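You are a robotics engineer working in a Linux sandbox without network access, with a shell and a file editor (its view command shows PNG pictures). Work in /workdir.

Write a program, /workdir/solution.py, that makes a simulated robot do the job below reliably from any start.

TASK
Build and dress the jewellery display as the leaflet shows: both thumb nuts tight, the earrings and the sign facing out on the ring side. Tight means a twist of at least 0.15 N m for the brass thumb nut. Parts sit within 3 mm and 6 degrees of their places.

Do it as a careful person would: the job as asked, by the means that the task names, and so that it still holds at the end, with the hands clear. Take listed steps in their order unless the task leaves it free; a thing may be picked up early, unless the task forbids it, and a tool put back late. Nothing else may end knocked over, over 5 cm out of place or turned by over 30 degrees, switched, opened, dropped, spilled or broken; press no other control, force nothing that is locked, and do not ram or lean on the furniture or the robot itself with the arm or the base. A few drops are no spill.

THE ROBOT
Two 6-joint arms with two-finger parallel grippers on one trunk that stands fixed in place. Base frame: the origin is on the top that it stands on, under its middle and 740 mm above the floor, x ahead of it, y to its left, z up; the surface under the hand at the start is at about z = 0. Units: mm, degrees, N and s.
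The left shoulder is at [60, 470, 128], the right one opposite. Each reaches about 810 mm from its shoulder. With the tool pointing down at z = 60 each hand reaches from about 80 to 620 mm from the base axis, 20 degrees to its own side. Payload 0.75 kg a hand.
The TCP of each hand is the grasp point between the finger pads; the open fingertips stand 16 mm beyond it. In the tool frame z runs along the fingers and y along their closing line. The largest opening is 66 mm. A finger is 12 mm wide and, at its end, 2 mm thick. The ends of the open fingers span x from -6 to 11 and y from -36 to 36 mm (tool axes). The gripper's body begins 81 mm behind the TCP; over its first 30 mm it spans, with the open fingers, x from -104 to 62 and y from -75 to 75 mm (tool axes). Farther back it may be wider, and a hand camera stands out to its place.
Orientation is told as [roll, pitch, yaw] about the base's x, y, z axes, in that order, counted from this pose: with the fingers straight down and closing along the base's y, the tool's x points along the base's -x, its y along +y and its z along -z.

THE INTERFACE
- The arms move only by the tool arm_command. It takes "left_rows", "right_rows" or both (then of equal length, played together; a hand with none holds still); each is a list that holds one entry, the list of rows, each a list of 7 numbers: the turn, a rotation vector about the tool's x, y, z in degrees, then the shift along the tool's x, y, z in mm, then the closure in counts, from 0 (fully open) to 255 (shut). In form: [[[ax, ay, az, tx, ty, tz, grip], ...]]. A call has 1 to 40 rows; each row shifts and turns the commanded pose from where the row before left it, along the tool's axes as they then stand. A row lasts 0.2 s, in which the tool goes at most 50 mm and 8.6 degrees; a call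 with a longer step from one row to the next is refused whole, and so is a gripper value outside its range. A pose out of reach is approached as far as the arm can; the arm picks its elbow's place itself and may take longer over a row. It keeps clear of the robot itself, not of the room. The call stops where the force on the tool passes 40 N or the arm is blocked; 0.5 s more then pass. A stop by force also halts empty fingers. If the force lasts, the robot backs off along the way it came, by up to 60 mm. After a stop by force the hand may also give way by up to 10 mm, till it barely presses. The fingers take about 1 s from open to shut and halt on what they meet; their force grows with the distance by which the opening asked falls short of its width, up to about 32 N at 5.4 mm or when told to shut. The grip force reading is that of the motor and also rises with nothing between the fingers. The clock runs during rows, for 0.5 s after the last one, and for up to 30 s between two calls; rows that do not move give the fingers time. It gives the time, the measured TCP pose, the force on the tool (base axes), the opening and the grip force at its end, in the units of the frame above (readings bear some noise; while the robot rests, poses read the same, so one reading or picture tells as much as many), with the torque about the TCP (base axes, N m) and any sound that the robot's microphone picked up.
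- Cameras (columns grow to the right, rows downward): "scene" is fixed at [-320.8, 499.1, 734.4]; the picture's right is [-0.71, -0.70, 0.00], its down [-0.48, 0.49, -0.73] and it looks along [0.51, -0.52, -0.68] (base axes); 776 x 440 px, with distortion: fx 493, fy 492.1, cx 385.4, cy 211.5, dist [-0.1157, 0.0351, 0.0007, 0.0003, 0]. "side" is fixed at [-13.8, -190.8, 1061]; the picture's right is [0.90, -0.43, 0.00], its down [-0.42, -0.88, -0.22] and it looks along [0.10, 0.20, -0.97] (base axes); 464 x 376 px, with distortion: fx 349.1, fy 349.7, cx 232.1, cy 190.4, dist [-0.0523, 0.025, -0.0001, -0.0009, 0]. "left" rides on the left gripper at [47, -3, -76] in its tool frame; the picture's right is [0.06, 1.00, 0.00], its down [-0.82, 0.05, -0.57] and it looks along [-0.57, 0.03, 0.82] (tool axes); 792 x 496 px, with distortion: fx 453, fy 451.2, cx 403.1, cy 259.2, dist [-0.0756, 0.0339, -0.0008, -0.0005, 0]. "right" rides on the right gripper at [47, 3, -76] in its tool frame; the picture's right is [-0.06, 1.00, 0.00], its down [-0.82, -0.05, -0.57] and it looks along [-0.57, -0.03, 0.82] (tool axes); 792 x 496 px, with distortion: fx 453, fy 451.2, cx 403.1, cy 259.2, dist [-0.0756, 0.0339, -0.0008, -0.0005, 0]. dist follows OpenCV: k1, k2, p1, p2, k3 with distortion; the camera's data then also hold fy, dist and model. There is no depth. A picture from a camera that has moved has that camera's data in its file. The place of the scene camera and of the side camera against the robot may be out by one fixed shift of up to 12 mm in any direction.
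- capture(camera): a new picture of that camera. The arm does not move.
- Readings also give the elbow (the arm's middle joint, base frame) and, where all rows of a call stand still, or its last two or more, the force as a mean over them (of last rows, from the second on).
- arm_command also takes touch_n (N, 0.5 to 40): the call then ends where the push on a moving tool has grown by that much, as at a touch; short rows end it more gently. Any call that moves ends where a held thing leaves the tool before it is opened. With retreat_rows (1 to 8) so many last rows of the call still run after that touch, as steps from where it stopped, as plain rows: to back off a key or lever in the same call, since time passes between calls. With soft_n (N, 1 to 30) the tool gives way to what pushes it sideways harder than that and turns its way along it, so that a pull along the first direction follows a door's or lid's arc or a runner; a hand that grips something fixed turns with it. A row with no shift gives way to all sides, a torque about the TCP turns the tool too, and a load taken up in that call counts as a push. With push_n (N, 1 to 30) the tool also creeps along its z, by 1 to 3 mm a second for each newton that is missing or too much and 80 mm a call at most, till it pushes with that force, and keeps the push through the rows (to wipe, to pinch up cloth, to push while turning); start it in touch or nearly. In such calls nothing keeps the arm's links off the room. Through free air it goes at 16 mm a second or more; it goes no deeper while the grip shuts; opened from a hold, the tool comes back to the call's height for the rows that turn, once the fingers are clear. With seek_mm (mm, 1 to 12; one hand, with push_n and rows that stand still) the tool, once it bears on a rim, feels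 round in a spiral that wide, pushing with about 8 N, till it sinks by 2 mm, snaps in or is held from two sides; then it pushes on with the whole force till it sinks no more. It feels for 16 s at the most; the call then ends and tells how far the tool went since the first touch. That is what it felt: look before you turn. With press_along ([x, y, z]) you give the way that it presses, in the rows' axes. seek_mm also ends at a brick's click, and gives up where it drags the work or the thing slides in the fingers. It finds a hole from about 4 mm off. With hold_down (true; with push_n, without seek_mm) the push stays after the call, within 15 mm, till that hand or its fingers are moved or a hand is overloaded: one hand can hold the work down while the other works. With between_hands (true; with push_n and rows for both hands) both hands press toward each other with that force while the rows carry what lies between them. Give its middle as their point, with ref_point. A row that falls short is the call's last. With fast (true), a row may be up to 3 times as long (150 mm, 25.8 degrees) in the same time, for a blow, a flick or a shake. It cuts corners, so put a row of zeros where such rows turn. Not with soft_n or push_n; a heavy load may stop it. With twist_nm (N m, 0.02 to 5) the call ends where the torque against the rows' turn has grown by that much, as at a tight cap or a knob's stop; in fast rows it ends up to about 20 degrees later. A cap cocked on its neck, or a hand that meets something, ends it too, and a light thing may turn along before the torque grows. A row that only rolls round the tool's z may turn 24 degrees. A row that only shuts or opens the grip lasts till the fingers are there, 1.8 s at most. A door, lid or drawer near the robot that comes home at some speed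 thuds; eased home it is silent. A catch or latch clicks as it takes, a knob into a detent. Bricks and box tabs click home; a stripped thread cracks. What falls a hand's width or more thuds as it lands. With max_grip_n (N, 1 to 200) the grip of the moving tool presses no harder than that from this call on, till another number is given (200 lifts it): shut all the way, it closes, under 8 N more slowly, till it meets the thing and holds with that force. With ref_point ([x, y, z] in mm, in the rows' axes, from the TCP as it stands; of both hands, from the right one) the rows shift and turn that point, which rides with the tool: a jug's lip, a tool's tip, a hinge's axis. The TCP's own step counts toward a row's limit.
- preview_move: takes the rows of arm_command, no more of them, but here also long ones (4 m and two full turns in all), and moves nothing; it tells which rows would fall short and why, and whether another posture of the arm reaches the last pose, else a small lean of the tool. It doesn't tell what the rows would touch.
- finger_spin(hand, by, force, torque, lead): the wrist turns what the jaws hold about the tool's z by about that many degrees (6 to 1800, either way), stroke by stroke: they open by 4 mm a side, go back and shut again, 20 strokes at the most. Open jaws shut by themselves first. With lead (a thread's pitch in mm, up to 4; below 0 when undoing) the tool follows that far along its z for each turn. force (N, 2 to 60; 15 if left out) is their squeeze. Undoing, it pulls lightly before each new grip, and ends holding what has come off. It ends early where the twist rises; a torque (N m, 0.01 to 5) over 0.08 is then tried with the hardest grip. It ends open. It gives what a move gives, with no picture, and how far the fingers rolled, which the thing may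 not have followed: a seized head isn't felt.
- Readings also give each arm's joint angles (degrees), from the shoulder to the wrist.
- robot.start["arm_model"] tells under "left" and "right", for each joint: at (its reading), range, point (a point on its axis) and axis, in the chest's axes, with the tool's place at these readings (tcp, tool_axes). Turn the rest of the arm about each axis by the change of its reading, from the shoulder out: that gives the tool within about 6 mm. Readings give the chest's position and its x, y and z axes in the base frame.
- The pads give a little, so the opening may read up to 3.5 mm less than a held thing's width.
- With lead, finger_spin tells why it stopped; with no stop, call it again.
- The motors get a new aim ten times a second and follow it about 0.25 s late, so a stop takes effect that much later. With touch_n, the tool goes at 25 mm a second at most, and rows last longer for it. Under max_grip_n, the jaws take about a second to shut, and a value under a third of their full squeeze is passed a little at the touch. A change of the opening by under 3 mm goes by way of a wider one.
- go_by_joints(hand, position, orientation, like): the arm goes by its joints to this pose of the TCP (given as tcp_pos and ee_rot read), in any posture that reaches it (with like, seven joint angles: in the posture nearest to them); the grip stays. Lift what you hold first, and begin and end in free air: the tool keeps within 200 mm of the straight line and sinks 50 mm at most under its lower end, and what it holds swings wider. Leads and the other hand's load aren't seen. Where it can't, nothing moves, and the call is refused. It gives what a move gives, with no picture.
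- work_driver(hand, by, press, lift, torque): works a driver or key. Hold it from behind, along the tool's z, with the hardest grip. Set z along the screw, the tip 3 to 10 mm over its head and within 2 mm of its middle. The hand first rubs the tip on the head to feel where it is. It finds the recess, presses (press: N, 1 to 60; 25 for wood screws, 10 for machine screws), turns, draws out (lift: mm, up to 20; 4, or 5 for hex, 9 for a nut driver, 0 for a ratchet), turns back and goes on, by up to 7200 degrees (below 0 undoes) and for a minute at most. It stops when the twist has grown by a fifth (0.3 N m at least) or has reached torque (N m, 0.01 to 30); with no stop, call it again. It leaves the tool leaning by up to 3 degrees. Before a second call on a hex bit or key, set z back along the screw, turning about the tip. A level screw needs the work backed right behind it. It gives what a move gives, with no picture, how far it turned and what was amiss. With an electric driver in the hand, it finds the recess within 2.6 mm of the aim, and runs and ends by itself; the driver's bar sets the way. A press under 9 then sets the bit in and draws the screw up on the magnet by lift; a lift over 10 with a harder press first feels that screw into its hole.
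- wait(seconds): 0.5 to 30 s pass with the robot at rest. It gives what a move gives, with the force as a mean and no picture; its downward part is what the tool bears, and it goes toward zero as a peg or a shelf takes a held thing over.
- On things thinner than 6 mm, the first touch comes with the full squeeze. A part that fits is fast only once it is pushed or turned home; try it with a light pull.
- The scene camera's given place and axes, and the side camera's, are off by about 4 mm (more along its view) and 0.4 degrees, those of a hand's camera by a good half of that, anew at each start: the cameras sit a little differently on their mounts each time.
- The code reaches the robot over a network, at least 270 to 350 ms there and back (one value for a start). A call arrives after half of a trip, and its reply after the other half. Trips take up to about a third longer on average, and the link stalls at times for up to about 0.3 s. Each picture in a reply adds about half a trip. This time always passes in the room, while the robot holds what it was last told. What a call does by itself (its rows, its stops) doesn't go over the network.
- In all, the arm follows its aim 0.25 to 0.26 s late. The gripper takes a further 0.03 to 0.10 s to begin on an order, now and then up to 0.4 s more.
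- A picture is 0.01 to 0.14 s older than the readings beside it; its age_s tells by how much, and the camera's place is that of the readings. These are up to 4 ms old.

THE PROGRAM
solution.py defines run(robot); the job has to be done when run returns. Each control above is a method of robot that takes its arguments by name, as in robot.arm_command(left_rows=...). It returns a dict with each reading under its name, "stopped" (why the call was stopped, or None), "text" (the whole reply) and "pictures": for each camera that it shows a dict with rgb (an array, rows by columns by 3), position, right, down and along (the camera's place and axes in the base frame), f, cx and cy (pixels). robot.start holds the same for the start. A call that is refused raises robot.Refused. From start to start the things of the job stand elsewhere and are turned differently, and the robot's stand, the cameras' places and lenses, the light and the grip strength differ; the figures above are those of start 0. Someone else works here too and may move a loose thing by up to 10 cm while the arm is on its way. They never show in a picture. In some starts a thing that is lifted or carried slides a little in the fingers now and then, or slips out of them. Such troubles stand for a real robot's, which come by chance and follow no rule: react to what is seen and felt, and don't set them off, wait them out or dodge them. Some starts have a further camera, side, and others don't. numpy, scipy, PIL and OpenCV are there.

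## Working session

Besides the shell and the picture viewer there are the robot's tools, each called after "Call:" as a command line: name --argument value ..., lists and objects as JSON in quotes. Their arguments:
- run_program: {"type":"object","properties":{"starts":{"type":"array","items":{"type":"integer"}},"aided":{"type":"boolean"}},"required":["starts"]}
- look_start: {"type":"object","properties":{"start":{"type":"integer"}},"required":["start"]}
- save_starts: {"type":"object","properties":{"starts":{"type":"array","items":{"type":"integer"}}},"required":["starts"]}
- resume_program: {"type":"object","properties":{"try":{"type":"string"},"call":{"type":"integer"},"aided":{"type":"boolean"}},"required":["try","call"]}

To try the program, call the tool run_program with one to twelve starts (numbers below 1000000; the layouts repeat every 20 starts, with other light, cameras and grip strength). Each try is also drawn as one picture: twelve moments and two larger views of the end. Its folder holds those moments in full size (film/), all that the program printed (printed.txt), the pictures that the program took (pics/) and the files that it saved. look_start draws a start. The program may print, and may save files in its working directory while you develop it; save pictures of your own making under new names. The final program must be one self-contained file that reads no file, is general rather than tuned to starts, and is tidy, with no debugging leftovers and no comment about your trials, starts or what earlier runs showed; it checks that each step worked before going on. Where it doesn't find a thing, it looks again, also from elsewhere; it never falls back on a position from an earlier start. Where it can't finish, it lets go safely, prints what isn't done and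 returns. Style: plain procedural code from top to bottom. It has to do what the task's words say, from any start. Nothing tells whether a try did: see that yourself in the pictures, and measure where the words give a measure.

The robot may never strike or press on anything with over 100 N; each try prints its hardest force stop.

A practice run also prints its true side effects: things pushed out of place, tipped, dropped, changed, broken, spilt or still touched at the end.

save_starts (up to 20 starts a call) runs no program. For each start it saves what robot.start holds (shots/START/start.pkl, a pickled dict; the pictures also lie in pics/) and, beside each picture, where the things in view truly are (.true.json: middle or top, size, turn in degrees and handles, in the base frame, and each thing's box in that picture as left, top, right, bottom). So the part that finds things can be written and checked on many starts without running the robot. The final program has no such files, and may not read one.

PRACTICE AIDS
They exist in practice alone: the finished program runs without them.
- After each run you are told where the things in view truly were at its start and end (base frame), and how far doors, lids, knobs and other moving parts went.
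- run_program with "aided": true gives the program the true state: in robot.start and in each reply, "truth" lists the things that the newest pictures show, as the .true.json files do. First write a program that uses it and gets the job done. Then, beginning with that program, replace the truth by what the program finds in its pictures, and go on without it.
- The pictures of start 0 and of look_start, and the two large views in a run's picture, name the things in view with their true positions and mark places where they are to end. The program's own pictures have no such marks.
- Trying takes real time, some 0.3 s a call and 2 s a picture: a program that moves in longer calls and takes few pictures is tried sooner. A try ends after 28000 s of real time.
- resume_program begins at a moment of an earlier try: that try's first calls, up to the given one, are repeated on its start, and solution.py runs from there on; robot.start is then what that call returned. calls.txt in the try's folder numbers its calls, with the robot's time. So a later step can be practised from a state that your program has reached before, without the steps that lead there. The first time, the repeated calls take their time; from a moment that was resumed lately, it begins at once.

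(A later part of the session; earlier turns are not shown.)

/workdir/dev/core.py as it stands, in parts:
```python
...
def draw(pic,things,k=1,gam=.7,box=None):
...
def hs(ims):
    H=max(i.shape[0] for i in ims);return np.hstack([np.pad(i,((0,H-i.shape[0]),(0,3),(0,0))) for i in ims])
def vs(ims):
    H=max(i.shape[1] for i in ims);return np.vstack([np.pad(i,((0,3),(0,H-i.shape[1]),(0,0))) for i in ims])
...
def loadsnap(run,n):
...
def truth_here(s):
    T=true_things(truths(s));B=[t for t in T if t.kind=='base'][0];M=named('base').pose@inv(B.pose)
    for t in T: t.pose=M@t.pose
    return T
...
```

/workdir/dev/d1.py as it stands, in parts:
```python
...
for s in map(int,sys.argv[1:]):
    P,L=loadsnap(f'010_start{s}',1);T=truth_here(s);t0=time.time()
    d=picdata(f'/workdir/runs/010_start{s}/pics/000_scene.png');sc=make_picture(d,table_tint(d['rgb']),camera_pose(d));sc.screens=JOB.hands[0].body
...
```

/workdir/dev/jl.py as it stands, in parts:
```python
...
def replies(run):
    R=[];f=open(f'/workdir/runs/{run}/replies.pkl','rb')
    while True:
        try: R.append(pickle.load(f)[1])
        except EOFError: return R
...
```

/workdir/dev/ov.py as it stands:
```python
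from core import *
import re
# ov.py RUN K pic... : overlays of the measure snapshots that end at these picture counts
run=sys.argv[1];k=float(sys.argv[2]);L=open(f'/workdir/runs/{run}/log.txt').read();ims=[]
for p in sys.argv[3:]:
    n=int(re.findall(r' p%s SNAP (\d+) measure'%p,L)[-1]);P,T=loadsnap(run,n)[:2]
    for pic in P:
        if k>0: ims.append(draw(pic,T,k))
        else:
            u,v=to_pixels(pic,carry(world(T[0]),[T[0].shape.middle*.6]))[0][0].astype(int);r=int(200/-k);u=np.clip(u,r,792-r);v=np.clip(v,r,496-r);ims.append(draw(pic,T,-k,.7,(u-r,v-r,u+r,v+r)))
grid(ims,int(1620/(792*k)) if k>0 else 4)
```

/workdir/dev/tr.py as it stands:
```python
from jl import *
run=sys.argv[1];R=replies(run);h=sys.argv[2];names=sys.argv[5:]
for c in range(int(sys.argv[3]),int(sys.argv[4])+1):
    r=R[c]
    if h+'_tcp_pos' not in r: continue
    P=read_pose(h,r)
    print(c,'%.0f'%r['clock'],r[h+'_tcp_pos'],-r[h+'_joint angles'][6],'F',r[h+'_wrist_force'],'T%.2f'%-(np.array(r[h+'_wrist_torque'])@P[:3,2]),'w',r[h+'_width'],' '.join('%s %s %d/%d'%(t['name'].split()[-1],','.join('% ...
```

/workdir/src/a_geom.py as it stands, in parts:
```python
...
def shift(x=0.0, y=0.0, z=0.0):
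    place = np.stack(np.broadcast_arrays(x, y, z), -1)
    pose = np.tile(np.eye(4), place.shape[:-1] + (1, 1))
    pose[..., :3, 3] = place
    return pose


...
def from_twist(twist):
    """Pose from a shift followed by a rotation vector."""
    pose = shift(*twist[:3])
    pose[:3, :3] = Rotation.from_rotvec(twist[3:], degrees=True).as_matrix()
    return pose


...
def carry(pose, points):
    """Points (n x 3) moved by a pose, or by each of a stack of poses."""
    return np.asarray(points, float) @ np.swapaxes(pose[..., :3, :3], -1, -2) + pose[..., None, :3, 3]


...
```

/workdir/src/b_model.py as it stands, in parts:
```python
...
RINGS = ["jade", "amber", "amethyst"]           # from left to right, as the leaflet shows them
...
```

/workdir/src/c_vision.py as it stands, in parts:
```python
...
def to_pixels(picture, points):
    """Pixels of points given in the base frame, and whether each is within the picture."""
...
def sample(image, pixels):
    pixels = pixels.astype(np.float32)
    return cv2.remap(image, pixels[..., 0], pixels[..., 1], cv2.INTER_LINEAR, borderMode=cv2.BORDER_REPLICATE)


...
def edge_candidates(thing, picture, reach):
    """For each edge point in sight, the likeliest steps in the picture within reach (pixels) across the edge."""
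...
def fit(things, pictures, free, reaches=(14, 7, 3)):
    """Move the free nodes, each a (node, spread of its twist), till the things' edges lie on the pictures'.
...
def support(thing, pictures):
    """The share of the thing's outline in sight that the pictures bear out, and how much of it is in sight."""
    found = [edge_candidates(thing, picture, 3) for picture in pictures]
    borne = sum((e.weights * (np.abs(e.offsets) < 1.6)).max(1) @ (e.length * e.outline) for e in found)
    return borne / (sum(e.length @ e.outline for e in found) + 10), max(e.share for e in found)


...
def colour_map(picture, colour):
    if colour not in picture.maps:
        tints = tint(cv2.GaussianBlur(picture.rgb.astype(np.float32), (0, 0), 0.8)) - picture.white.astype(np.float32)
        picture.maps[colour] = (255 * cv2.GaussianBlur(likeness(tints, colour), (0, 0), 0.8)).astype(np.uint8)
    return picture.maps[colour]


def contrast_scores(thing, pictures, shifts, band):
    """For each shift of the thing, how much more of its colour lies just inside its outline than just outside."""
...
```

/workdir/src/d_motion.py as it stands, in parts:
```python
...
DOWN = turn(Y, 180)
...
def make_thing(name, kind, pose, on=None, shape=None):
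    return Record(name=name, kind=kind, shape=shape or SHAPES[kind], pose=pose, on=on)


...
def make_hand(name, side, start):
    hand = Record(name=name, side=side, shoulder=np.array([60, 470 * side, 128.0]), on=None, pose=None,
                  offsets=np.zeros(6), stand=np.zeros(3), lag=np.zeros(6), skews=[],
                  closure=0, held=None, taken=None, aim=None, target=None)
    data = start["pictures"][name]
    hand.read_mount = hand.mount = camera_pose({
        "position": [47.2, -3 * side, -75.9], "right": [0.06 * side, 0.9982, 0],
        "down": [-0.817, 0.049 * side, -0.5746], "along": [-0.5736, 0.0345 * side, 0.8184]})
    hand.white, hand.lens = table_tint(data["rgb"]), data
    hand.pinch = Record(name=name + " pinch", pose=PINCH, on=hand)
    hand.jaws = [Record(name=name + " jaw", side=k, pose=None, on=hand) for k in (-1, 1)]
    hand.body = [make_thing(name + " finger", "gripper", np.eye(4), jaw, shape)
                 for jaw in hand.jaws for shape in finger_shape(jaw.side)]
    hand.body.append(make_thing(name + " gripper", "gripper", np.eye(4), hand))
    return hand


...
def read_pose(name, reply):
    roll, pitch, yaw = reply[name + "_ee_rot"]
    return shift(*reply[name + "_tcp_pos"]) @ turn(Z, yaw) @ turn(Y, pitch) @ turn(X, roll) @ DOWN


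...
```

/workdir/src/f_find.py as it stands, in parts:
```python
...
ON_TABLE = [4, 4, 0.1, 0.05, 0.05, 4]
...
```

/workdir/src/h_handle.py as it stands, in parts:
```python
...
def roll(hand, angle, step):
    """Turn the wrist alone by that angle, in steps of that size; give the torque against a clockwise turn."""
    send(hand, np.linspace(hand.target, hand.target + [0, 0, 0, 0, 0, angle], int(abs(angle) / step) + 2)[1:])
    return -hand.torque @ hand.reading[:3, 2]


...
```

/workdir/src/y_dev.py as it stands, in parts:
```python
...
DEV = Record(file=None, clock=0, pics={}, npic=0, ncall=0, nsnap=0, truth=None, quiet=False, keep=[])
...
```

View /workdir/v/a.png

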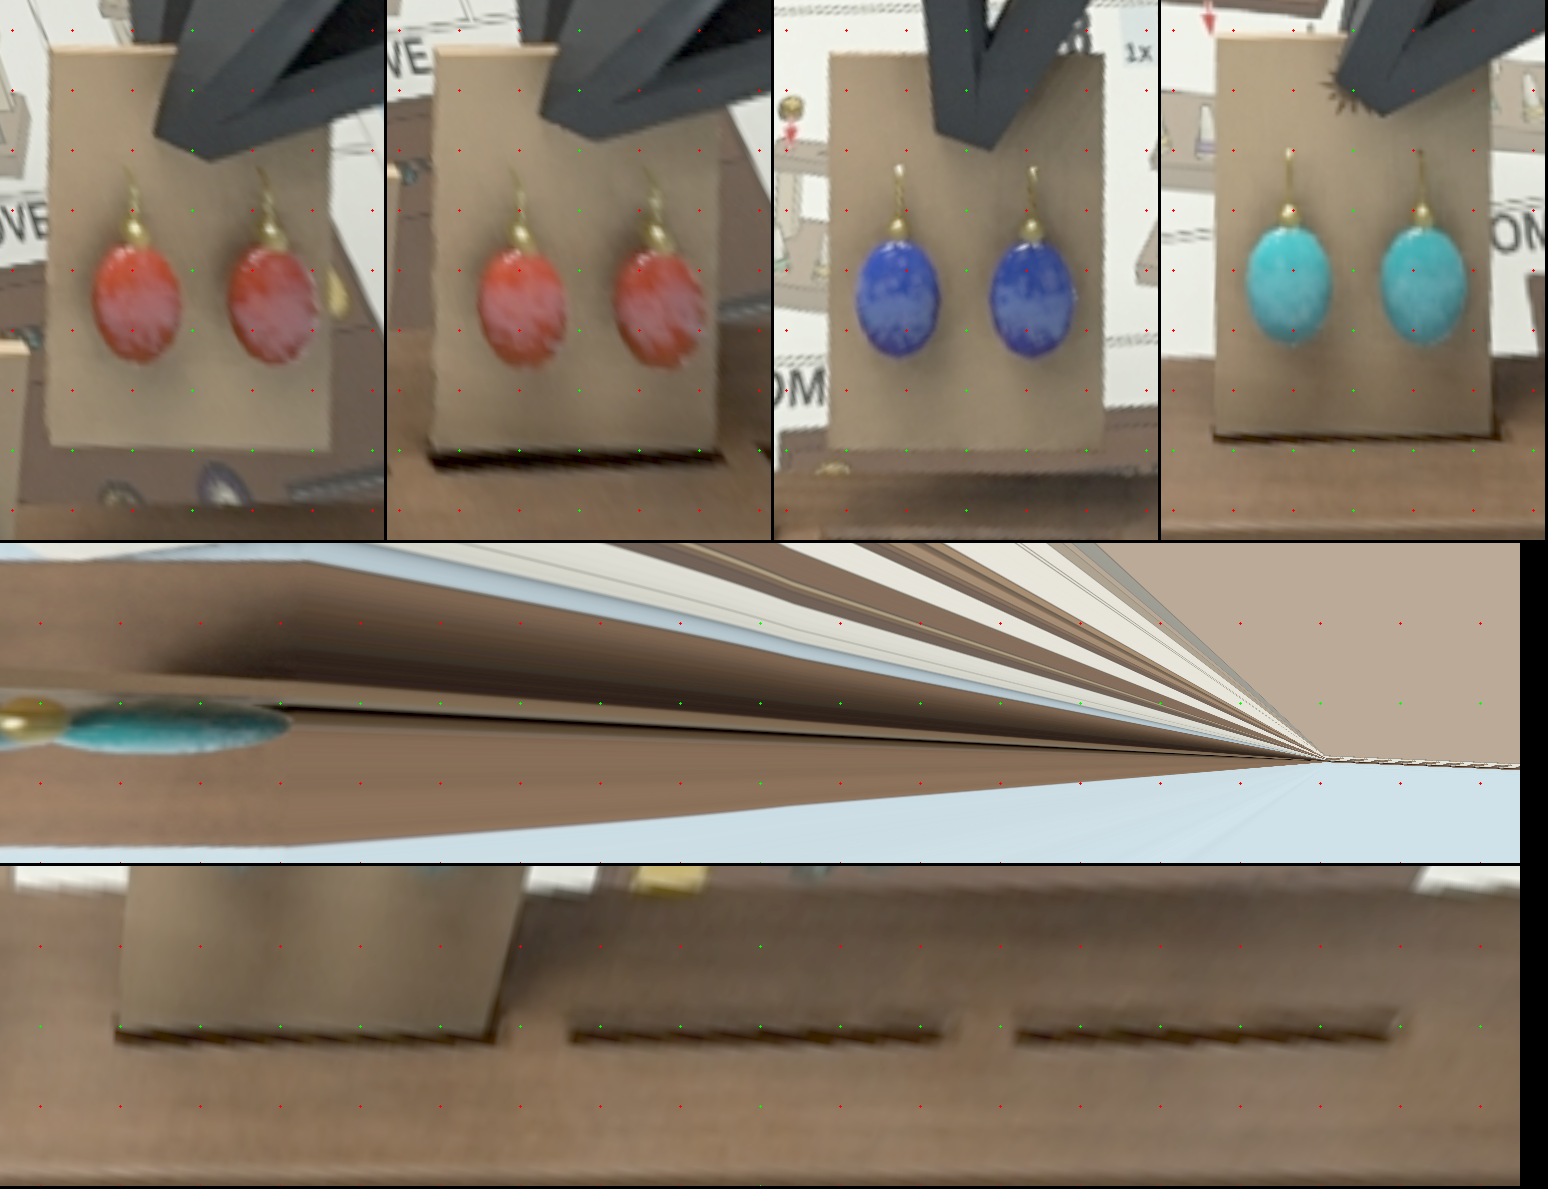

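```bash
cd /workdir; dev/lg 017_start4 'PLAN shelf' | head -42 | cut -c1-190; echo; dev/lg 017_start6 'PLAN nut 7' | grep -E 'at nut|stroke|twists|TRUTH|settle' | tail -n 42 | cut -c1-220
```

```text
1723 c915 p382 PLAN shelf 1 right 8.56 8.96 6.00 
1735 c918 p383 measure [.09 . -.69] | shelf .97/.38
1738 c919 p383 settle 3.82 [.69 .18 .14 -.52 .1 .68] [-.48 -.12 -.1 .37 -.07 -.48]
1740 c920 p383 settle 2.38 [.37 -.09 .06 -.11 .06 .59] [-.61 -.09 -.12 .4 -.1 -.69]
1742 c921 p383 settle 1.28 [.27 .02 -.11 -.21 .21 .14] [-.68 -.1 -.09 .46 -.15 -.72]
1744 c923 p384 measure [.13 -. -.96] | shelf .96/.37
1744 c923 p384 at grip [.84 1.76 .65 .26 .7 .23]
1747 c924 p384 settle 1.18 [.1 -.01 .05 .13 -.01 .21] [-.75 -.09 -.13 .37 -.14 -.86]
1749 c925 p384 settle .29 [-.01 .04 -.01 . -.04 .06] [-.74 -.11 -.12 .36 -.12 -.88]
1749 c926 p385 measure [.12 .01 -1.03] | shelf .97/.36
1749 c926 p385 at grip [-.15 -.39 .3 .01 .01 .08]
1752 c927 p385 gripped shelf 1 35.20 32.80
1755 c929 p385 lifted 35.20
1762 c930 p385 watcher 80 523.84
1767 c933 p387 measure [-.44 -.47 .23] [.02 .44 -.39] | shelf .81/.34 base .94/.11 post .00/.00 post .00/.00 | shelf .63/.98 base .94/.52 post .00/.00 post .94/.84
1767 c933 p387 in hand [-1.59 .21 -.5 .19 -.48 .13] miss 9.35
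1770 c934 p387 settle 5.82 [.75 -1.12 2. -.62 -1.07 .66] [-.53 .78 -1. .44 .75 -.46]
1773 c935 p387 settle 3.68 [.32 -.34 .91 -.28 -.26 -.04] [-.64 .9 -1. .53 .84 -.45]
1775 c936 p387 settle 2.69 [.26 .35 -.32 -.16 .66 .36] [-.7 .81 -.92 .57 .67 -.54]
1778 c937 p387 settle 2.42 [.17 -.19 .72 -.09 -.17 .21] [-.75 .86 -1. .6 .71 -.59]
1780 c938 p387 settle 2.21 [.05 -.05 .47 .06 .09 .11] [-.76 .87 -1. .58 .69 -.61]
1783 c939 p387 settle 2.32 [.1 -.36 1.15 -.15 -.48 .02] [-.78 .96 -1. .62 .81 -.62]
1785 c940 p387 settle 2.63 [.06 .09 .52 -.13 .13 -.1] [-.8 .94 -1. .65 .78 -.59]
1787 c941 p387 settle 2.57 [-.09 -.2 .97 .22 -.24 -.18] [-.78 .99 -1. .59 .84 -.55]
1790 c942 p387 settle 2.50 [-.09 -.27 1.29 .15 -.55 -.2] [-.75 1. -1. .56 .98 -.5]
1792 c943 p387 settle 2.87 [.17 .17 .43 -.29 .27 .12] [-.8 .96 -1. .63 .91 -.53]
1795 c944 p387 settle 2.63 [-.04 . .62 .08 .06 -.21] [-.78 .96 -1. .61 .9 -.48]
1797 c945 p387 settle 2.66 [.02 .47 .33 -.14 .35 .05] [-.79 .84 -1. .64 .81 -.49]
1797 c947 p389 measure [-.64 -.43 .28] [.22 .68 -.35] | shelf .77/.34 base .95/.10 post .00/.00 post .00/.00 | shelf .73/.98 base .94/.36 post .00/.00 post .92/.48
1797 c947 p389 in hand [-1.65 .22 2.22 .23 -.63 .2] miss 3.31
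1801 c948 p389 settle 2.35 [-.1 -.03 .55 .21 .06 .09] [-.72 .86 -1. .49 .77 -.55]
1803 c949 p389 settle 1.87 [.03 .11 .48 .07 -.02 .12] [-.73 .82 -1. .47 .78 -.59]
1806 c950 p389 settle 1.59 [-.01 .16 .4 -.06 .03 -.02] [-.73 .78 -1. .48 .77 -.58]
1808 c951 p389 settle 1.80 [.13 -.13 .57 -.07 -.14 .13] [-.76 .82 -1. .5 .8 -.61]
1810 c952 p389 settle 2.05 [.14 .16 .4 -.14 .09 .13] [-.8 .78 -1. .54 .78 -.65]
1813 c953 p389 settle 1.97 [.05 -.2 .96 .01 -.39 .01] [-.81 .83 -1. .53 .88 -.65]
1815 c954 p389 settle 1.96 [.06 .13 .47 -.14 .05 .04] [-.83 .79 -1. .57 .87 -.66]
1818 c955 p389 settle 2.02 [.14 .34 .16 -.14 .28 .14] [-.86 .71 -1. .6 .8 -.7]
1820 c956 p389 settle 1.76 [.14 -.2 .62 -.06 -.26 .03] [-.9 .76 -1. .62 .86 -.7]
1822 c957 p389 settle 1.23 [.08 .32 -.24 -.13 .44 .01] [-.92 .68 -.94 .65 .75 -.71]
1825 c958 p389 settle 1.90 [.03 -.23 .85 .08 -.32 .01] [-.92 .74 -1. .63 .83 -.71]
1827 c959 p389 settle 2.05 [.11 -.12 .81 -.22 -.27 .18] [-.95 .77 -1. .69 .89 -.75]

1111 c518 p174 stroke 151.87 .12 24.10 116.15 [2.8 -1.8 2.]
1116 c521 p175 at nut [.43 1.33 2.32 -.27 -.64 .21] .27
1119 c522 p175 settle 2.49 [-.29 .18 -.09 .13 . -.1] [.26 -.37 .49 -.15 -.31 .1]
1122 c523 p175 settle 1.19 [-. -.09 -.05 -.01 .19 .09] [.26 -.34 .51 -.15 -.38 .07]
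1124 c524 p175 settle 1.52 [-.07 -.17 .44 -.09 -.18 -.37] [.28 -.29 .4 -.13 -.33 .16]
1127 c525 p175 settle 1.84 [.11 -.32 .71 -.01 -.34 .11] [.25 -.21 .22 -.13 -.25 .13]
1129 c526 p175 settle 1.63 [-.05 -.43 .81 .08 -.38 .05] [.27 -.1 .02 -.15 -.15 .12]
1132 c527 p175 settle 1.26 [.13 -.31 .41 -.1 -.23 .13] [.23 -.03 -.09 -.12 -.1 .09]
1140 c530 p175 stroke 152.09 .13 23.90 115.31 [1.1 -1. 1.6]
1146 c533 p176 at nut [-1.75 1.81 1.93 -.2 -.79 -.14] .36
1149 c534 p176 settle 3.49 [-.06 .43 -.12 -.13 -.05 -.08] [.28 -.33 -. -.03 -.06 .15]
1151 c535 p176 settle 1.73 [-.07 -.02 -.3 .18 .31 -.1] [.3 -.32 .1 -.1 -.17 .18]
1154 c536 p176 settle 2.04 [-.02 -.69 1.1 -.13 -.6 -.04] [.3 -.15 -.18 -.06 -.02 .19]
1156 c537 p176 settle 2.03 [.11 -.03 -.21 .14 .14 -.02] [.28 -.14 -.12 -.1 -.06 .19]
1159 c538 p176 settle 2.38 [.02 -.18 .73 . -.46 -.1] [.27 -.1 -.31 -.1 .06 .22]
1161 c539 p176 settle 1.00 [-.11 .14 -.22 .14 -.02 -.33] [.3 -.13 -.25 -.13 .06 .3]
1170 c542 p176 stroke 151.79 .14 23.60 114.46 [-3.8 3.2 .2]
1175 c545 p177 at nut [-.5 2.03 4.07 .01 -.52 .31] .31
1178 c546 p177 settle 2.09 [.13 -.05 -.21 . .02 .35] [.2 -.1 -.11 -.13 .05 .06]
1181 c547 p177 settle 1.45 [.18 -.06 .28 -.17 -.16 .] [.14 -.07 -.21 -.07 .11 .06]
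1183 c548 p177 settle 1.53 [-.09 -.16 .5 .06 -.27 -.07] [.16 -.03 -.33 -.09 .17 .07]
1186 c549 p177 settle .81 [-.07 .12 -.29 .01 .36 .04] [.18 -.06 -.26 -.09 .08 .06]
1195 c552 p177 stroke 152.13 .12 23.70 113.61 [3.8 -3. 3.]
1200 c555 p178 at nut [-1.68 3.04 3.93 -.27 -.95 .09] .35
1203 c556 p178 settle 1.60 [-.14 -.41 .71 .03 -.41 -.51] [.28 .22 -.76 -.11 .37 .42]
1205 c557 p178 settle 1.54 [-.04 .54 -.99 .02 .57 .29] [.29 .03 -.41 -.12 .17 .32]
1208 c558 p178 settle 1.70 [.15 -.17 .33 -.07 .01 -.01] [.25 .07 -.49 -.1 .17 .32]
1210 c559 p178 settle 4.47 [-.08 .44 .07 -.07 -.12 -.15] [.28 -.03 -.51 -.08 .2 .36]
1213 c560 p178 settle 1.11 [-.1 .1 -.33 .25 .13 -.18] [.3 -.06 -.43 -.14 .16 .4]
1222 c563 p178 stroke 151.59 .14 23.80 112.76 [-9.1 7.2 -.6]
1228 c566 p179 at nut [-.37 1.72 2.92 .05 -.63 -.02] .33
1231 c567 p179 settle 2.14 [-.01 .8 -1. .04 .84 .04] [.31 -.62 .27 -.17 -.43 .38]
1233 c568 p179 settle 3.17 [-.02 -.22 -.22 .08 .05 .03] [.32 -.54 .34 -.19 -.44 .37]
1236 c569 p179 settle 1.66 [-.04 -.41 .42 .03 -.26 .11] [.33 -.44 .24 -.2 -.38 .34]
1238 c570 p179 settle 2.18 [.02 -.18 -.1 .07 .12 .17] [.32 -.4 .26 -.22 -.41 .3]
1241 c571 p179 settle 1.25 [.15 -.11 .11 -.11 -.29 .31] [.28 -.37 .24 -.19 -.34 .22]
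1249 c574 p179 stroke 151.53 .14 23.60 111.92 [1.5 -.7 1.3]
1255 c577 p180 at nut [-.27 .61 2.97 -.04 -.21 -.1] .30
1258 c578 p180 settle 1.28 [.08 -.45 .6 -.11 -.38 .02] [.23 -.06 -.18 -.12 -.07 .21]
1260 c579 p180 settle 1.43 [.04 -.21 .62 -.02 -.69 -.01] [.21 .02 -.4 -.11 .17 .21]
1263 c580 p180 settle 1.06 [-.13 .08 -.03 .08 .07 -.19] [.25 -. -.39 -.13 .15 .26]
1272 c583 p180 stroke 151.44 .12 23.60 111.07 [2.6 -2.9 3.5]
```

```bash
cd /workdir/dev; cat jl.py; cat > t11.py <<'E'
from jl import *
for run in ('017_start4','017_start5','017_start2'):
  R=replies(run)
  for h in('left','right'):
    aim=None;o=[]
    for c,r in enumerate(R):
        kw=r.get('kw',{})
        if kw.get('hand')==h: aim=shift(*kw['position'])@DOWN
        if h+'_rows' in kw:
            for row in kw[h+'_rows'][0]: aim=aim@from_twist(np.roll(row[:6],3))
            if abs(aim[2,3]-350)<25 and abs(abs(aim[1,3])-444)<6 and abs(aim[0,3]-360)<15: o.append('%d:%s'%(c,(read_pose(h,r)-aim)[:3,3].round(1)))
    print(run,h,' '.join(o))
E
python t11.py; python tr.py 017_start6 left 582 586 base
```

```text
from core import *
import re
def replies(run):
    R=[];f=open(f'/workdir/runs/{run}/replies.pkl','rb')
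    while True:
        try: R.append(pickle.load(f)[1])
        except EOFError: return R
if __name__=='__main__':
  run=sys.argv[1];L=open(f'/workdir/runs/{run}/log.txt').read();R=replies(run);loadsnap(run,1)
  for hn,c in zip(re.findall(r'PLAN .*(left|right)',L),re.findall(r' c(\d+) p\d+ entered',L)):
    c=int(c);h=JOB.hands[hn=='right'];k=c-1
    while hn+'_tcp_pos' not in R[k]: k-=1
    q=[true_joints(h,read_pose(hn,R[i])) for i in(k,c,c+1)];print(hn,q[0].round(),q[1]-q[0],q[2]-q[1])
  S=np.array([[float(v) for v in (m[0]+' '+m[1]).split()] for m in re.findall(r'settle ([\d.]+) \[([^\]]*)\]',L)]);print(len(S),np.median(S[:,0]),np.median(np.abs(S[:,1:]),0)*1.48)
017_start4 left 88:[ 2.  -3.1 -4.3] 141:[ 2.6 -2.5 -3.8] 234:[ 2.4 -2.3 -4.2] 251:[ 2.7 -2.4 -8.4] 369:[ 2.8 -2.5 -3.9] 388:[ 3.8 -2.7 -4.5] 536:[ 4.3 -1.4 -4. ] 754:[ 3.3 -2.5 -1.5] 845:[ 1.5 -2.9 -0.9] 916:[ 2.4 -2.4 -0.1] 1156:[ 2.3 -2.1 -0.2] 1193:[ 0.5 -2.6 -0.6] 1279:[ 2.  -4.1 -0.6] 1318:[-1.9 -3.2 -1.3] 1360:[ 1.1 -2.4 -1.2]
017_start4 right 3:[ 3.7  1.5 -5.6] 51:[ 3.1  2.4 -5.3] 108:[ 3.   1.9 -5.4] 233:[ 0.4  1.9 -5.8] 367:[-0.5  2.1 -4.5] 438:[-1.8  2.  -3.6] 535:[-2.   2.8 -2.1] 555:[-6.7  2.7 -3.3] 652:[-4.5  3.2 -8.2] 680:[-3.2  3.1 -5.9] 712:[-3.3  2.4 -7.5] 788:[-4.1  4.1 -7.9] 1157:[-4.1 10.5 -5.2] 1170:[-4.1 10.3 -8.2] 1280:[-2.9  9.6 -4.6] 1297:[-6.5  8.  -5.4] 1326:[-2.7  9.1 -4.2] 1347:[-2.9  8.9 -4.4]
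017_start5 left 20:[ 2.2 -0.5 -4.6] 270:[ 4.5  0.  -6.8] 334:[ 3.6 -0.6 -6.4] 463:[ 4.1 -1.2 -7.3] 590:[ 2.5 -3.4 -6.1] 733:[ 0.4  0.4 -7.1] 830:[ 0.3 -1.1 -5.8] 868:[ 1.6 -2.7 -6.6] 965:[ 1.7  0.  -5.3] 1056:[ -0.6   1.1 -10.3] 1099:[-0.2 -1.9 -6.6]
017_start5 right 3:[ 3.2  1.7 -4.1] 57:[ 1.8  1.4 -4.9] 105:[ 3.2  2.7 -5.4] 139:[ 2.7  2.  -5.4] 172:[  1.    3.  -10.7] 202:[ 1.6  3.2 -5.1] 234:[ 0.4  2.3 -9.8] 300:[ 2.1  2.7 -4.2] 376:[ 0.4  3.2 -5.9] 432:[ 1.3  1.4 -5.4] 492:[ 1.5  2.4 -6.6] 695:[  0.7  -0.3 -12.9] 714:[ 2.7  2.2 -8. ] 831:[  2.9  -0.1 -11.4] 849:[ 3.9  3.2 -8.8] 1100:[ 1.1  3.4 -9.6]
017_start2 left 21:[  0.9  -2.3 -10.5] 175:[ 0.2 -0.8 -6.3] 277:[ 1.3 -1.9 -4.4] 306:[ 3.2 -2.8 -3.7] 366:[ 2.   1.1 -3.6] 395:[ 1.  -1.1 -4.5] 460:[ 2.1  0.2 -4.2] 576:[ 2.5 -1.2 -4.1] 786:[ 1.4  0.4 -4.6] 825:[-2.   2.5 -6.4]
017_start2 right 3:[ 2.2  2.5 -9.5] 58:[ 1.4  2.6 -5.8] 109:[  1.7   2.9 -12.1] 141:[  0.4   2.6 -10.4] 172:[ 2.5  2.1 -5.9] 198:[ 1.8  3.  -5.8] 245:[ 2.3  2.5 -5. ] 336:[ 3.1  3.1 -9.2] 430:[ 2.8  4.6 -4.3] 491:[ 1.5  2.9 -4. ] 787:[-2.5  1.9 -7.7] 816:[ 3.6  2.3 -6.5]
582 1266 [448.7, 120.4, 140.5] -153.6 F [7.8, -6.5, 7.5] T-0.09 w 23.9 base 415,10,13 -90/0 
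583 1272 [448.5, 119.7, 139.3] 150.3 F [2.6, -2.9, 3.5] T0.12 w 23.6 base 415,10,13 -90/0 
584 1274 [447.4, 120.2, 139.7] 150.8 F [-2.7, 2.4, -1.5] T0.03 w 49.5 base 415,10,13 -90/0 
585 1278 [439.8, 112.8, 138.1] -153.3 F [-1.5, -2.2, 1.7] T-0.12 w 49.2 base 418,10,24 -90/12 
```

```bash
cd /workdir/dev; sed -n 100,103p ../runs/017_start4/calls.txt | cut -c1-300; grep go_by ../runs/016_start1/trace.txt | head -4 | cut -c1-200; head -3 ../runs/017_start4/trace.txt | cut -c1-200; cat > t11.py <<'E'
from jl import *
Q={'exact':lambda r:r,'r1':lambda r:r.round(1),'r2':lambda r:r.round(2),'r3':lambda r:r.round(3),'t1':lambda r:np.r_[r[:3],r[3:].round(1)],'t1a2':lambda r:np.r_[r[:3].round(2),r[3:].round(1)],'f16':lambda r:r.astype(np.float16).astype(float)}
for run in ('017_start4','017_start5'):
  R=replies(run)
  for h in('left','right'):
   out=[]
   for name,q in Q.items():
    aim=None;o=[]
    for c,r in enumerate(R):
        kw=r.get('kw',{})
        if kw.get('hand')==h: aim=aim2=shift(*kw['position'])@DOWN
        if h+'_rows' in kw:
            for row in kw[h+'_rows'][0]: aim=aim@from_twist(np.roll(row[:6],3));aim2=aim2@from_twist(np.roll(q(np.array(row[:6],float)),3))
            if abs(aim[2,3]-350)<25 and abs(abs(aim[1,3])-444)<6 and abs(aim[0,3]-360)<15: o.append((read_pose(h,r)-aim2)[:3,3])
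    out.append('%s %s'%(name,np.std(o,0)))
   print(run,h,' '.join(out))
E
python t11.py
```

```text
100 251.8 s capture
101 255.8 s arm_command
102 256.1 s capture
103 260.1 s arm_command
1 1.1 go_by_joints {'hand': 'right', 'position': [361.0, -229.0, 238.0], 'orientation': [0, 0, 0]} [[361.9, -225.2, 227.1], [-0.9, 1.2, -0.2], [7.4, 6.7, 2.2], [0.14, -0.03, -0.1], 66.1, 0.0] []
1 1.0 go_by_joints {'hand': 'left', 'position': [323.2, 164.9, 282.9], 'orientation': [0, 0, 0]} [[324.5, 160.1, 271.9], [1.0, 0.9, 0.1], [6.4, -9.0, 5.1], [-0.08, -0.12, 0.11], 66.0, 0.0] []
2 2.0 go_by_joints {'hand': 'right', 'position': [359.9, -231.1, 236.4], 'orientation': [0, 0, 0]} [[361.4, -228.1, 226.5], [-0.9, 1.0, 0.2], [7.6, 6.4, 2.9], [0.06, -0.11, -0.1], 66.0, 0.0] []
3 4.9 arm_command {'right_rows': 10} [[357.5, -442.8, 340.2], [0.0, -10.1, 5.0], [6.1, 1.8, 4.4], [-0.05, -0.13, -0.11], 66.0, 0.1] []
017_start4 left exact [1.42 0.57 2.24] r1 [ 2.83 10.04 20.34] r2 [1.51 0.74 1.91] r3 [1.36 0.57 2.27] t1 [1.15 0.79 1.39] t1a2 [1.06 0.59 1.12] f16 [1.4  0.55 2.31]
017_start4 right exact [2.96 3.33 1.65] r1 [14.23 50.5  65.52] r2 [2.32 2.91 1.87] r3 [2.94 3.28 1.65] t1 [1.78 0.79 1.94] t1a2 [1.28 0.51 2.03] f16 [3.02 3.32 1.65]
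017_start5 left exact [1.67 1.29 1.38] r1 [25.43  4.77 12.15] r2 [1.18 1.27 1.45] r3 [1.69 1.28 1.37] t1 [1.39 1.25 1.36] t1a2 [0.83 1.23 1.45] f16 [3.26 1.41 1.37]
017_start5 right exact [1.05 1.08 2.71] r1 [29.7   8.39 25.08] r2 [1.18 1.   2.69] r3 [1.08 1.09 2.7 ] t1 [0.97 1.2  2.4 ] t1a2 [0.84 1.09 2.35] f16 [1.56 1.14 2.72]
```

```bash
cd /workdir; for s in 1 10 4 0 2 5 6 7 14; do echo == $s; grep -E 'credit (nut|amber)|found' runs/017_start$s/log.txt | head -22 | awk '{ if ($4=="credit") printf "%s%s %s/%s/%s  ", $5,$6,$7,$8,$9; else printf "\n"}'; done
```

```text
== 1
nut7 0.80/1.00/0.67  nut7 0.67/1.00/0.63  nut8 0.54/1.00/0.38  nut8 0.46/1.00/0.30  amber10 0.50/1.00/0.11  amber10 0.32/1.00/0.04  amber10 0.13/1.00/0.07  amber10 0.09/1.00/0.05  amber10 0.08/1.00/0.07  amber10 0.07/1.00/0.05  amber10 0.50/1.00/0.11  amber10 0.32/1.00/0.04  
nut7 0.79/1.00/0.65  nut8 0.43/1.00/0.23  amber10 0.39/0.31/0.16  amber10 0.00/0.00/0.22  amber10 0.01/0.58/0.10  amber10 0.01/0.63/-0.02  amber10 0.00/1.00/0.01  amber10 0.00/1.00/0.03  amber10 0.00/1.00/0.08  == 10
nut7 0.67/1.00/0.59  nut7 0.66/1.00/0.60  nut7 0.74/1.00/0.58  nut7 0.70/1.00/0.62  nut7 0.74/1.00/0.58  nut7 0.70/1.00/0.62  nut7 0.43/1.00/0.20  nut7 0.77/1.00/0.48  nut8 0.67/1.00/0.59  nut8 0.66/1.00/0.60  nut8 0.74/1.00/0.58  nut8 0.70/1.00/0.62  nut8 0.74/1.00/0.58  nut8 0.70/1.00/0.62  nut8 0.43/1.00/0.20  nut8 0.77/1.00/0.48  amber10 0.70/1.00/0.62  amber10 0.74/1.00/0.56  
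amber10 0.65/1.00/0.52  nut7 0.70/1.00/0.49  nut7 0.77/1.00/0.55  == 4
nut7 0.74/1.00/0.59  nut7 0.73/1.00/0.51  nut8 0.65/1.00/0.42  nut8 0.69/1.00/0.51  nut8 0.48/1.00/0.31  nut8 0.87/1.00/0.77  nut8 0.65/1.00/0.42  nut8 0.69/1.00/0.51  nut8 0.48/1.00/0.31  nut8 0.87/1.00/0.77  amber10 0.87/1.00/0.77  amber10 0.47/1.00/0.31  
nut7 0.82/1.00/0.67  amber10 0.92/1.00/0.81  nut8 0.73/1.00/0.52  nut8 0.68/1.00/0.46  
nut7 0.74/1.00/0.59  amber10 0.87/1.00/0.74  nut8 0.69/1.00/0.57  
== 0
nut7 0.71/1.00/0.57  nut7 0.61/1.00/0.66  nut8 0.70/1.00/0.49  nut8 0.66/1.00/0.58  nut8 0.70/1.00/0.49  nut8 0.66/1.00/0.58  nut8 0.49/1.00/0.43  nut8 0.82/1.00/0.68  nut8 0.49/1.00/0.43  nut8 0.82/1.00/0.68  amber10 0.81/1.00/0.70  amber10 0.47/1.00/0.32  
nut7 0.73/1.00/0.44  amber10 0.76/1.00/0.57  nut8 0.63/1.00/0.54  nut8 0.54/1.00/0.36  
== 2
nut7 0.82/1.00/0.67  nut7 0.59/1.00/0.52  nut8 0.66/1.00/0.51  nut8 0.58/1.00/0.42  amber10 0.77/1.00/0.50  amber10 0.38/1.00/0.15  
nut7 0.63/1.00/0.56  nut8 0.77/1.00/0.52  amber10 0.72/1.00/0.51  

== 5
nut7 0.79/1.00/0.54  nut7 0.65/1.00/0.45  nut8 0.75/1.00/0.59  nut8 0.65/1.00/0.35  amber10 0.67/1.00/0.30  amber10 0.51/1.00/0.21  


== 6
nut7 0.75/1.00/0.64  nut7 0.71/1.00/0.65  nut8 0.67/1.00/0.42  nut8 0.68/1.00/0.38  amber10 0.57/1.00/0.33  amber10 0.37/1.00/0.15  
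== 7
nut7 0.67/1.00/0.56  nut7 0.58/1.00/0.50  nut8 0.74/1.00/0.57  nut8 0.66/1.00/0.57  amber10 0.60/1.00/0.42  amber10 0.35/1.00/0.20  
== 14
nut7 0.77/1.00/0.60  nut7 0.63/1.00/0.46  nut8 0.77/1.00/0.51  nut8 0.67/1.00/0.32  amber10 0.78/1.00/0.52  amber10 0.42/1.00/0.24  
```

```bash
cd /workdir/dev; rm -f ../v/a.png; cat > t11.py <<'E'
from core import *
DEV.quiet=True
rows=[]
for s in (1,10,4):
    P,=loadsnap(f'017_start{s}',1)
    for t in truth_here(s):
        if t.kind in('nut','amber'):
            for p in P: p.screens=[x for x in p.screens if x.kind not in('nut','amber')]
            fit([t],P,[(t,ON_TABLE)]);ims=[]
            for p in P:
                if support(t,[p])[1]>.8:
                    u,v=to_pixels(p,carry(t.pose,[t.shape.middle]))[0][0].astype(int);u=np.clip(u,26,766);v=np.clip(v,26,470)
                    ims+=[draw(p,[],3.5,1,(u-26,v-26,u+26,v+26)),draw(p,[t],3.5,1,(u-26,v-26,u+26,v+26))]
            print(s,t.kind,len(ims)//2)
            if ims: rows.append(hs(ims[:8]))
cv2.imwrite('../v/a.png',vs(rows))
E
python t11.py
```

```text
1 amber 3
1 nut 6
1 nut 3
10 amber 5
10 nut 6
10 nut 5
4 amber 6
4 nut 4
4 nut 4
```

View /workdir/v/a.png

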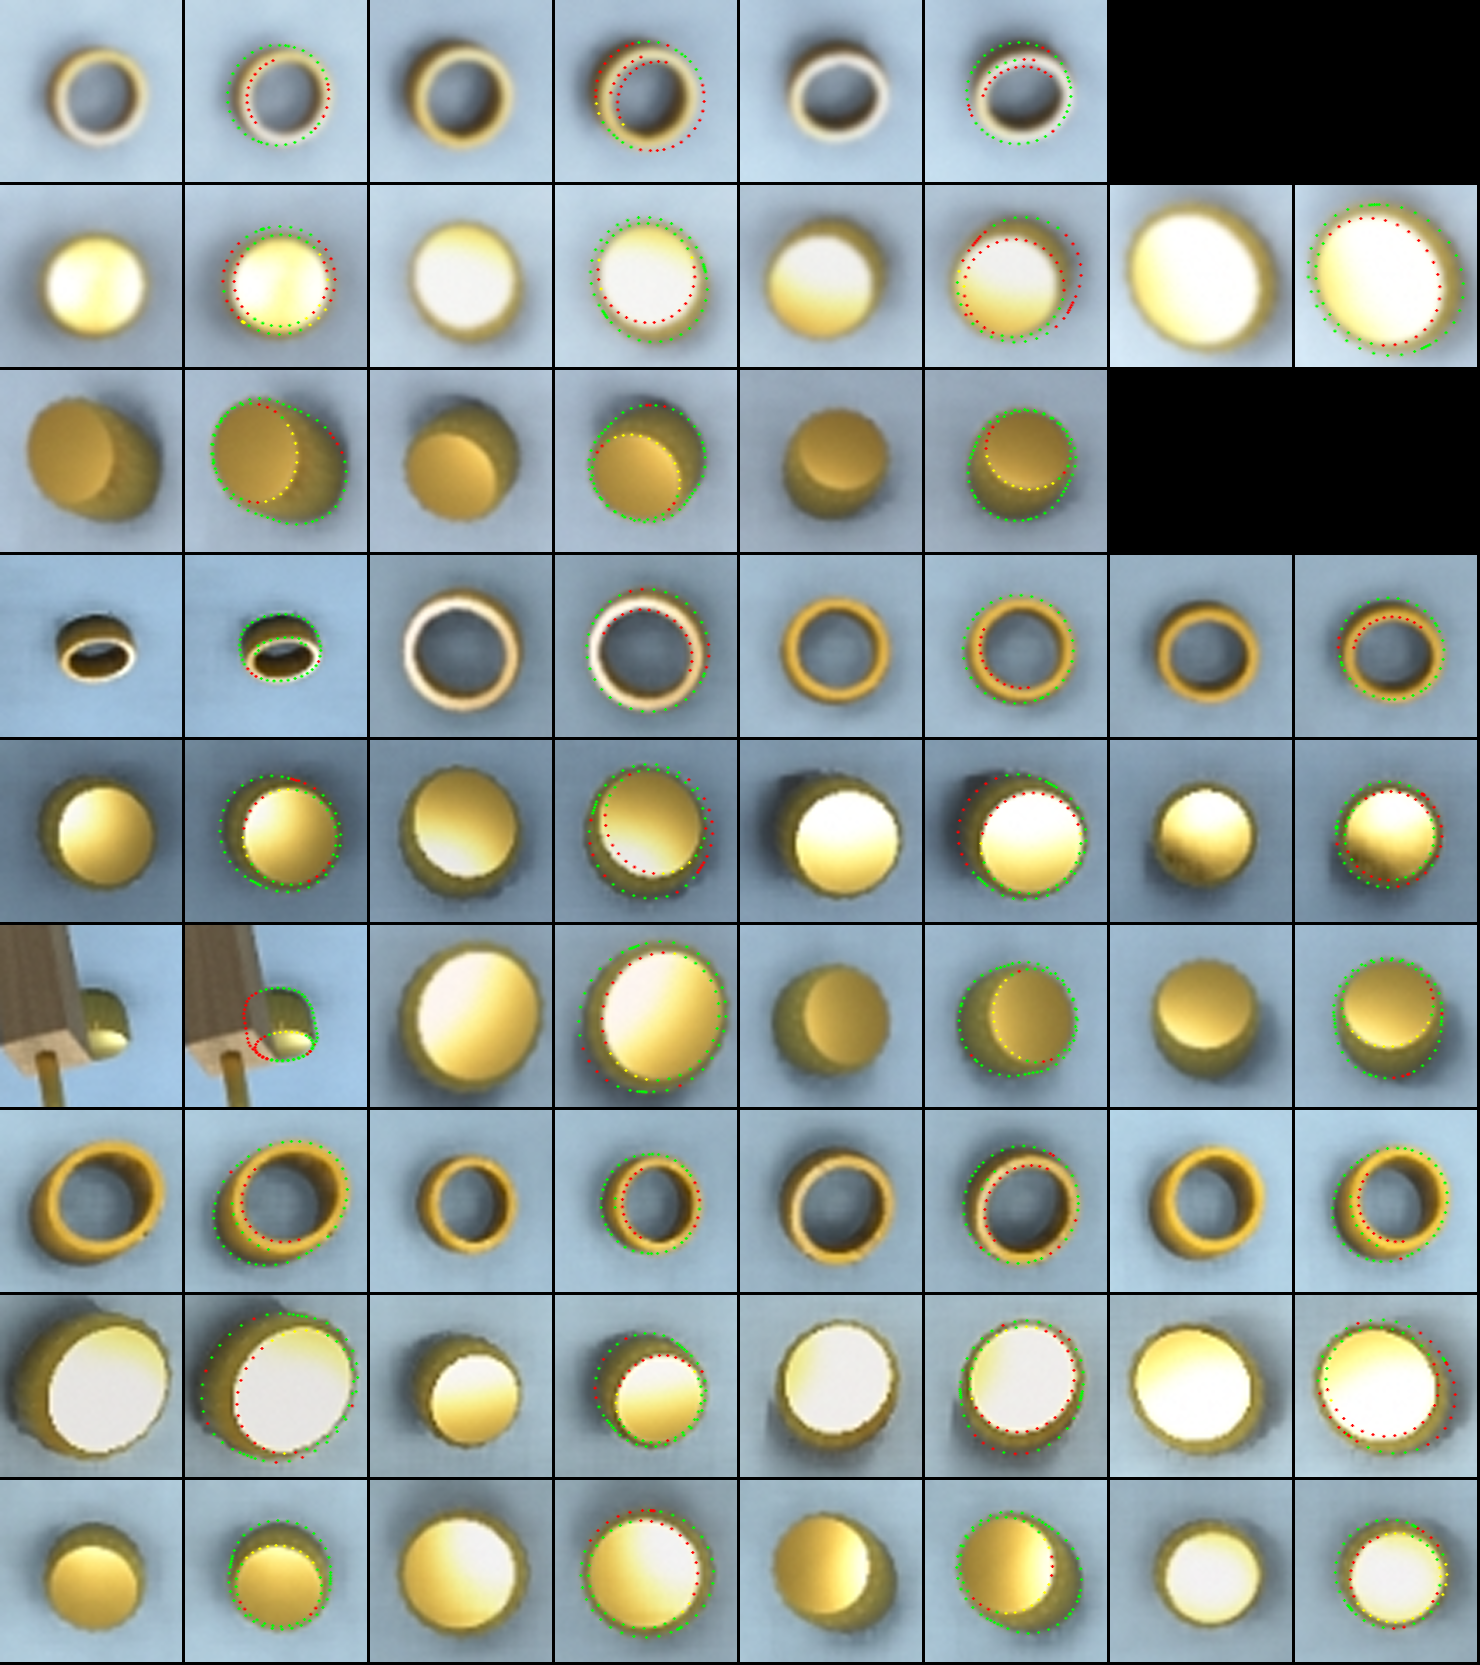

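```bash
cd /workdir/dev; ./lg 017_start5 'PLAN sign' | head -14 | cut -c1-150;  ./lg 017_start5 'PLAN turq' | head -8 | cut -c1-150; cat > t11.py <<'E'
from core import *
DEV.quiet=True
def per(t,P):
    o=[]
    for p in P:
        if edge_candidates(t,p,3).share>.6:
            g=make_thing(t.name,t.kind,t.pose);fit([g],[p],[(g,[1.5,1.5,1.5,.3,.3,.3])],(6,3))
            px=to_pixels(p,carry(g.pose,[[0,0,4.5]])[None])[0]
            o.append((support(g,[p])[0],contrast_scores(g,[p],np.zeros((1,3)),1.6)[0],sample(colour_map(p,0),px)[0,0]/255))
    return np.array(o)
for run in [f'017_start{s}' for s in (0,1,2,4,5,6,7,10,14)]+[f'010_start{s}' for s in (3,8,9)]:
    s=int(run.split('start')[1])
    try: P,=loadsnap(run,1)
    except Exception as e: print(run,e);continue
    o=[]
    for t in truth_here(s):
        if t.kind in['nut']+RINGS:
            for p in P: p.screens=[x for x in p.screens if x.kind not in['nut']+RINGS]
            fit([t],P,[(t,ON_TABLE)]);a=per(t,P)
            o.append('%s %s h%.2f'%(t.kind[:3],','.join('%d'%v for v in sorted(100*a[:,0]*a[:,1])),a[:,2].mean()) if len(a) else t.kind+' none')
    print(s,' | '.join(o))
E
python t11.py
```

```text
606 c269 p100 PLAN sign right 8.55 8.26 .00 
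616 c272 p101 measure [-.04 -.03 .24] | sign .93/.54 rack .85/.37
619 c273 p101 settle .93 [.3 .02 -.03 -.23 .09 .63] [-.21 -.01 .02 .16 -.06 -.44]
621 c275 p102 measure [. .02 .26] | sign .90/.61 rack .83/.30
621 c275 p102 at grip [-.08 1.58 .11 .16 .15 .28]
624 c276 p102 settle .85 [.02 -.05 .2 .02 -.17 -.22] [-.22 .02 -.11 .15 .06 -.29]
624 c277 p103 measure [.03 -.02 -.04] | sign .96/.61 rack .86/.31
624 c277 p103 at grip [.35 .19 .42 .05 .03 -.27]
625 c278 p103 MOVED turquoise earring card [291. -378. 41.] -85.00 7
625 c278 p103 MOVED carnelian earring card [353. -287. 41.] -85.00 7
625 c278 p103 MOVED lapis earring card [284. -293. 41.] -85.00 7
625 c278 p103 gripped sign 1.60 33.00
629 c280 p103 lifted 1.60
634 c281 p103 watcher 80 245.87
1441 c692 p196 PLAN turquoise right 12.19 16.80 36.00 
1445 c694 p197 measure [-.06 -.21 -.13] | turquoise .25/.69 rack .87/.37
1445 c694 p197 TROUBLE the turquoise isn't where it was expected
1445 c694 p197 SNAP 125 trouble
1450 c695 p197 survey 18 [800 24]
1521 c732 p215 credit rack 0 .88 .99 .68
1521 c732 p215 SNAP 126 found
1521 c732 p215 PLAN turquoise right 12.23 16.80 36.00 
0 amb 46,54,68 h1.00 | ame 58,63,69 h1.00 | nut 36,36,37,41,44 h0.00 | nut 43,47 h0.00 | jad 2,3,46,53,71 h1.00
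1 amb 0,0,14 h1.00 | ame 43,43,62,69 h1.00 | nut 15,15,20,25,39,40 h0.02 | nut 42,43,44 h0.00 | jad 50,55,63 h1.00
2 amb 5,33,49,57 h0.81 | ame 53,55,56,63,70,70,72 h0.96 | nut 42,49,50,51 h0.00 | nut 15,21,37,37,42,43,47 h0.00 | jad 26,53,55,67,68,68 h0.83
4 amb 40,51,55,57,58,59 h1.00 | ame 67,68,70,70,74 h1.00 | nut 17,18,25,30 h0.00 | nut 22,33,48,52 h0.00 | jad 64,66,67,69,72 h1.00
5 amb 0,0,12,12,37,62 h1.00 | ame 24,45,64,69,70,71 h0.83 | nut 36,40,41,42,48 h0.00 | nut 43,45 h0.00 | jad 11,45,66,72,73,73 h0.83
6 amb 7,11,13,14,24,56 h0.67 | ame 2,64,68,73,73 h1.00 | nut 18,20,21,30,36 h0.00 | nut 22,28,41,42,43,46 h0.00 | jad 67,71,73 h1.00
7 amb 30,39,42 h0.95 | ame 0,50,57,63,67 h0.95 | nut 18,19,40,43,45,47 h0.00 | nut 24,26,26,33,36 h0.00 | jad 16,52,56,60,61,69 h0.90
10 amb 9,19,27,62,69 h0.81 | ame 58,66,69,71,74 h1.00 | nut 20,27,32,33,36,37,44 h0.00 | nut 11,30,39,48,48 h0.00 | jad 15,61,69,72,72,73,73 h0.99
14 amb 1,43,49,65 h1.00 | ame 15,61,63,65,66 h0.80 | nut 25,42,43,45 h0.00 | nut 36,47,47,48 h0.00 | jad 44,54,61,63,68,73,73 h0.92
010_start3 too many values to unpack (expected 1)
010_start8 too many values to unpack (expected 1)
010_start9 too many values to unpack (expected 1)
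```

```bash
cd /workdir/dev; python tr.py 017_start5 right 271 281 sign block turq | cut -c1-200; python tr.py 017_start2 left 171 176 jade | cut -c1-200; sed -n 172,175p ../runs/017_start2/trace.txt | cut -c1-120; rm -f ../v/a.png; python ov.py 017_start5 1 101 102 103 197
```

```text
271 616 [367.1, -367.3, 103.6] 75.1 F [-4.6, -0.3, -0.4] T-0.10 w 66.2 card 299,-377,41 -85/6 sign 368,-371,31 -85/0 block 330,-337,9 -85/0 
273 619 [367.6, -368.7, 80.1] 75.2 F [-0.9, 0.3, 3.3] T-0.07 w 26.7 card 299,-377,41 -85/6 sign 368,-371,31 -85/0 block 330,-337,9 -85/0 
274 621 [366.0, -369.3, 54.0] 75.2 F [1.4, 0.2, 3.6] T-0.05 w 26.7 card 299,-377,41 -85/6 sign 368,-371,31 -85/0 block 330,-337,9 -85/0 
276 624 [367.6, -369.6, 53.5] 76.0 F [0.6, 2.1, 3.1] T-0.06 w 26.7 card 299,-377,41 -85/6 sign 368,-371,31 -85/0 block 330,-337,9 -85/0 
278 626 [366.1, -370.6, 52.4] 76.1 F [-2.1, -0.3, 1.7] T-0.11 w 1.6 card 291,-378,41 -85/7 sign 366,-372,31 -85/1 block 328,-337,9 -85/0 
279 628 [365.6, -370.5, 70.9] 75.9 F [-0.4, -0.6, -5.0] T0.01 w 1.6 card 290,-378,41 -85/7 sign 366,-372,50 -85/0 block 327,-337,9 -85/0 
280 630 [364.7, -370.9, 92.5] 75.8 F [1.0, -0.6, -4.9] T0.03 w 1.6 card 290,-378,41 -85/7 sign 365,-372,71 -85/0 block 327,-337,9 -85/0 
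281 635 [340.7, -49.2, 100.6] 25.4 F [1.1, 1.2, 3.0] T0.09 w 1.6 card 290,-378,41 -85/7 sign 338,-47,80 -97/1 
172 417 [232.2, -20.2, 121.0] 65.9 F [1.2, -1.2, -0.1] T0.03 w 65.9 ring 246,336,5 -72/0 
173 423 [250.4, 332.6, 81.7] -5.5 F [5.3, -4.4, 0.1] T-0.15 w 65.9 ring 300,332,5 -86/0 
175 426 [350.4, 446.5, 339.1] -0.2 F [-4.8, -1.3, -6.0] T0.14 w 65.9 ring 327,330,5 -86/0 
176 429 [350.6, 446.5, 339.6] -0.2 F [-4.4, -0.6, -5.2] T0.12 w 65.9 ring 327,330,5 -86/0 
172 416.8 arm_command {'right_rows': 20} [[358.5, -442.9, 340.6], [-2.4, -11.3, 6.0], [6.5, 1.8, 6.2], [0.05, 0.1, -0.01
173 422.7 arm_command {'left_rows': 25} [[250.4, 332.6, 81.7], [1.7, -0.2, -32.8], [5.3, -4.4, 0.1], [0.14, 0.09, -0.15]
174 422.7 capture {'camera': 'left'}  
175 426.4 arm_command {'left_rows': 11} [[350.4, 446.5, 339.1], [1.6, -10.1, -5.3], [-4.8, -1.3, -6.0], [0.03, -0.09, 0.
```

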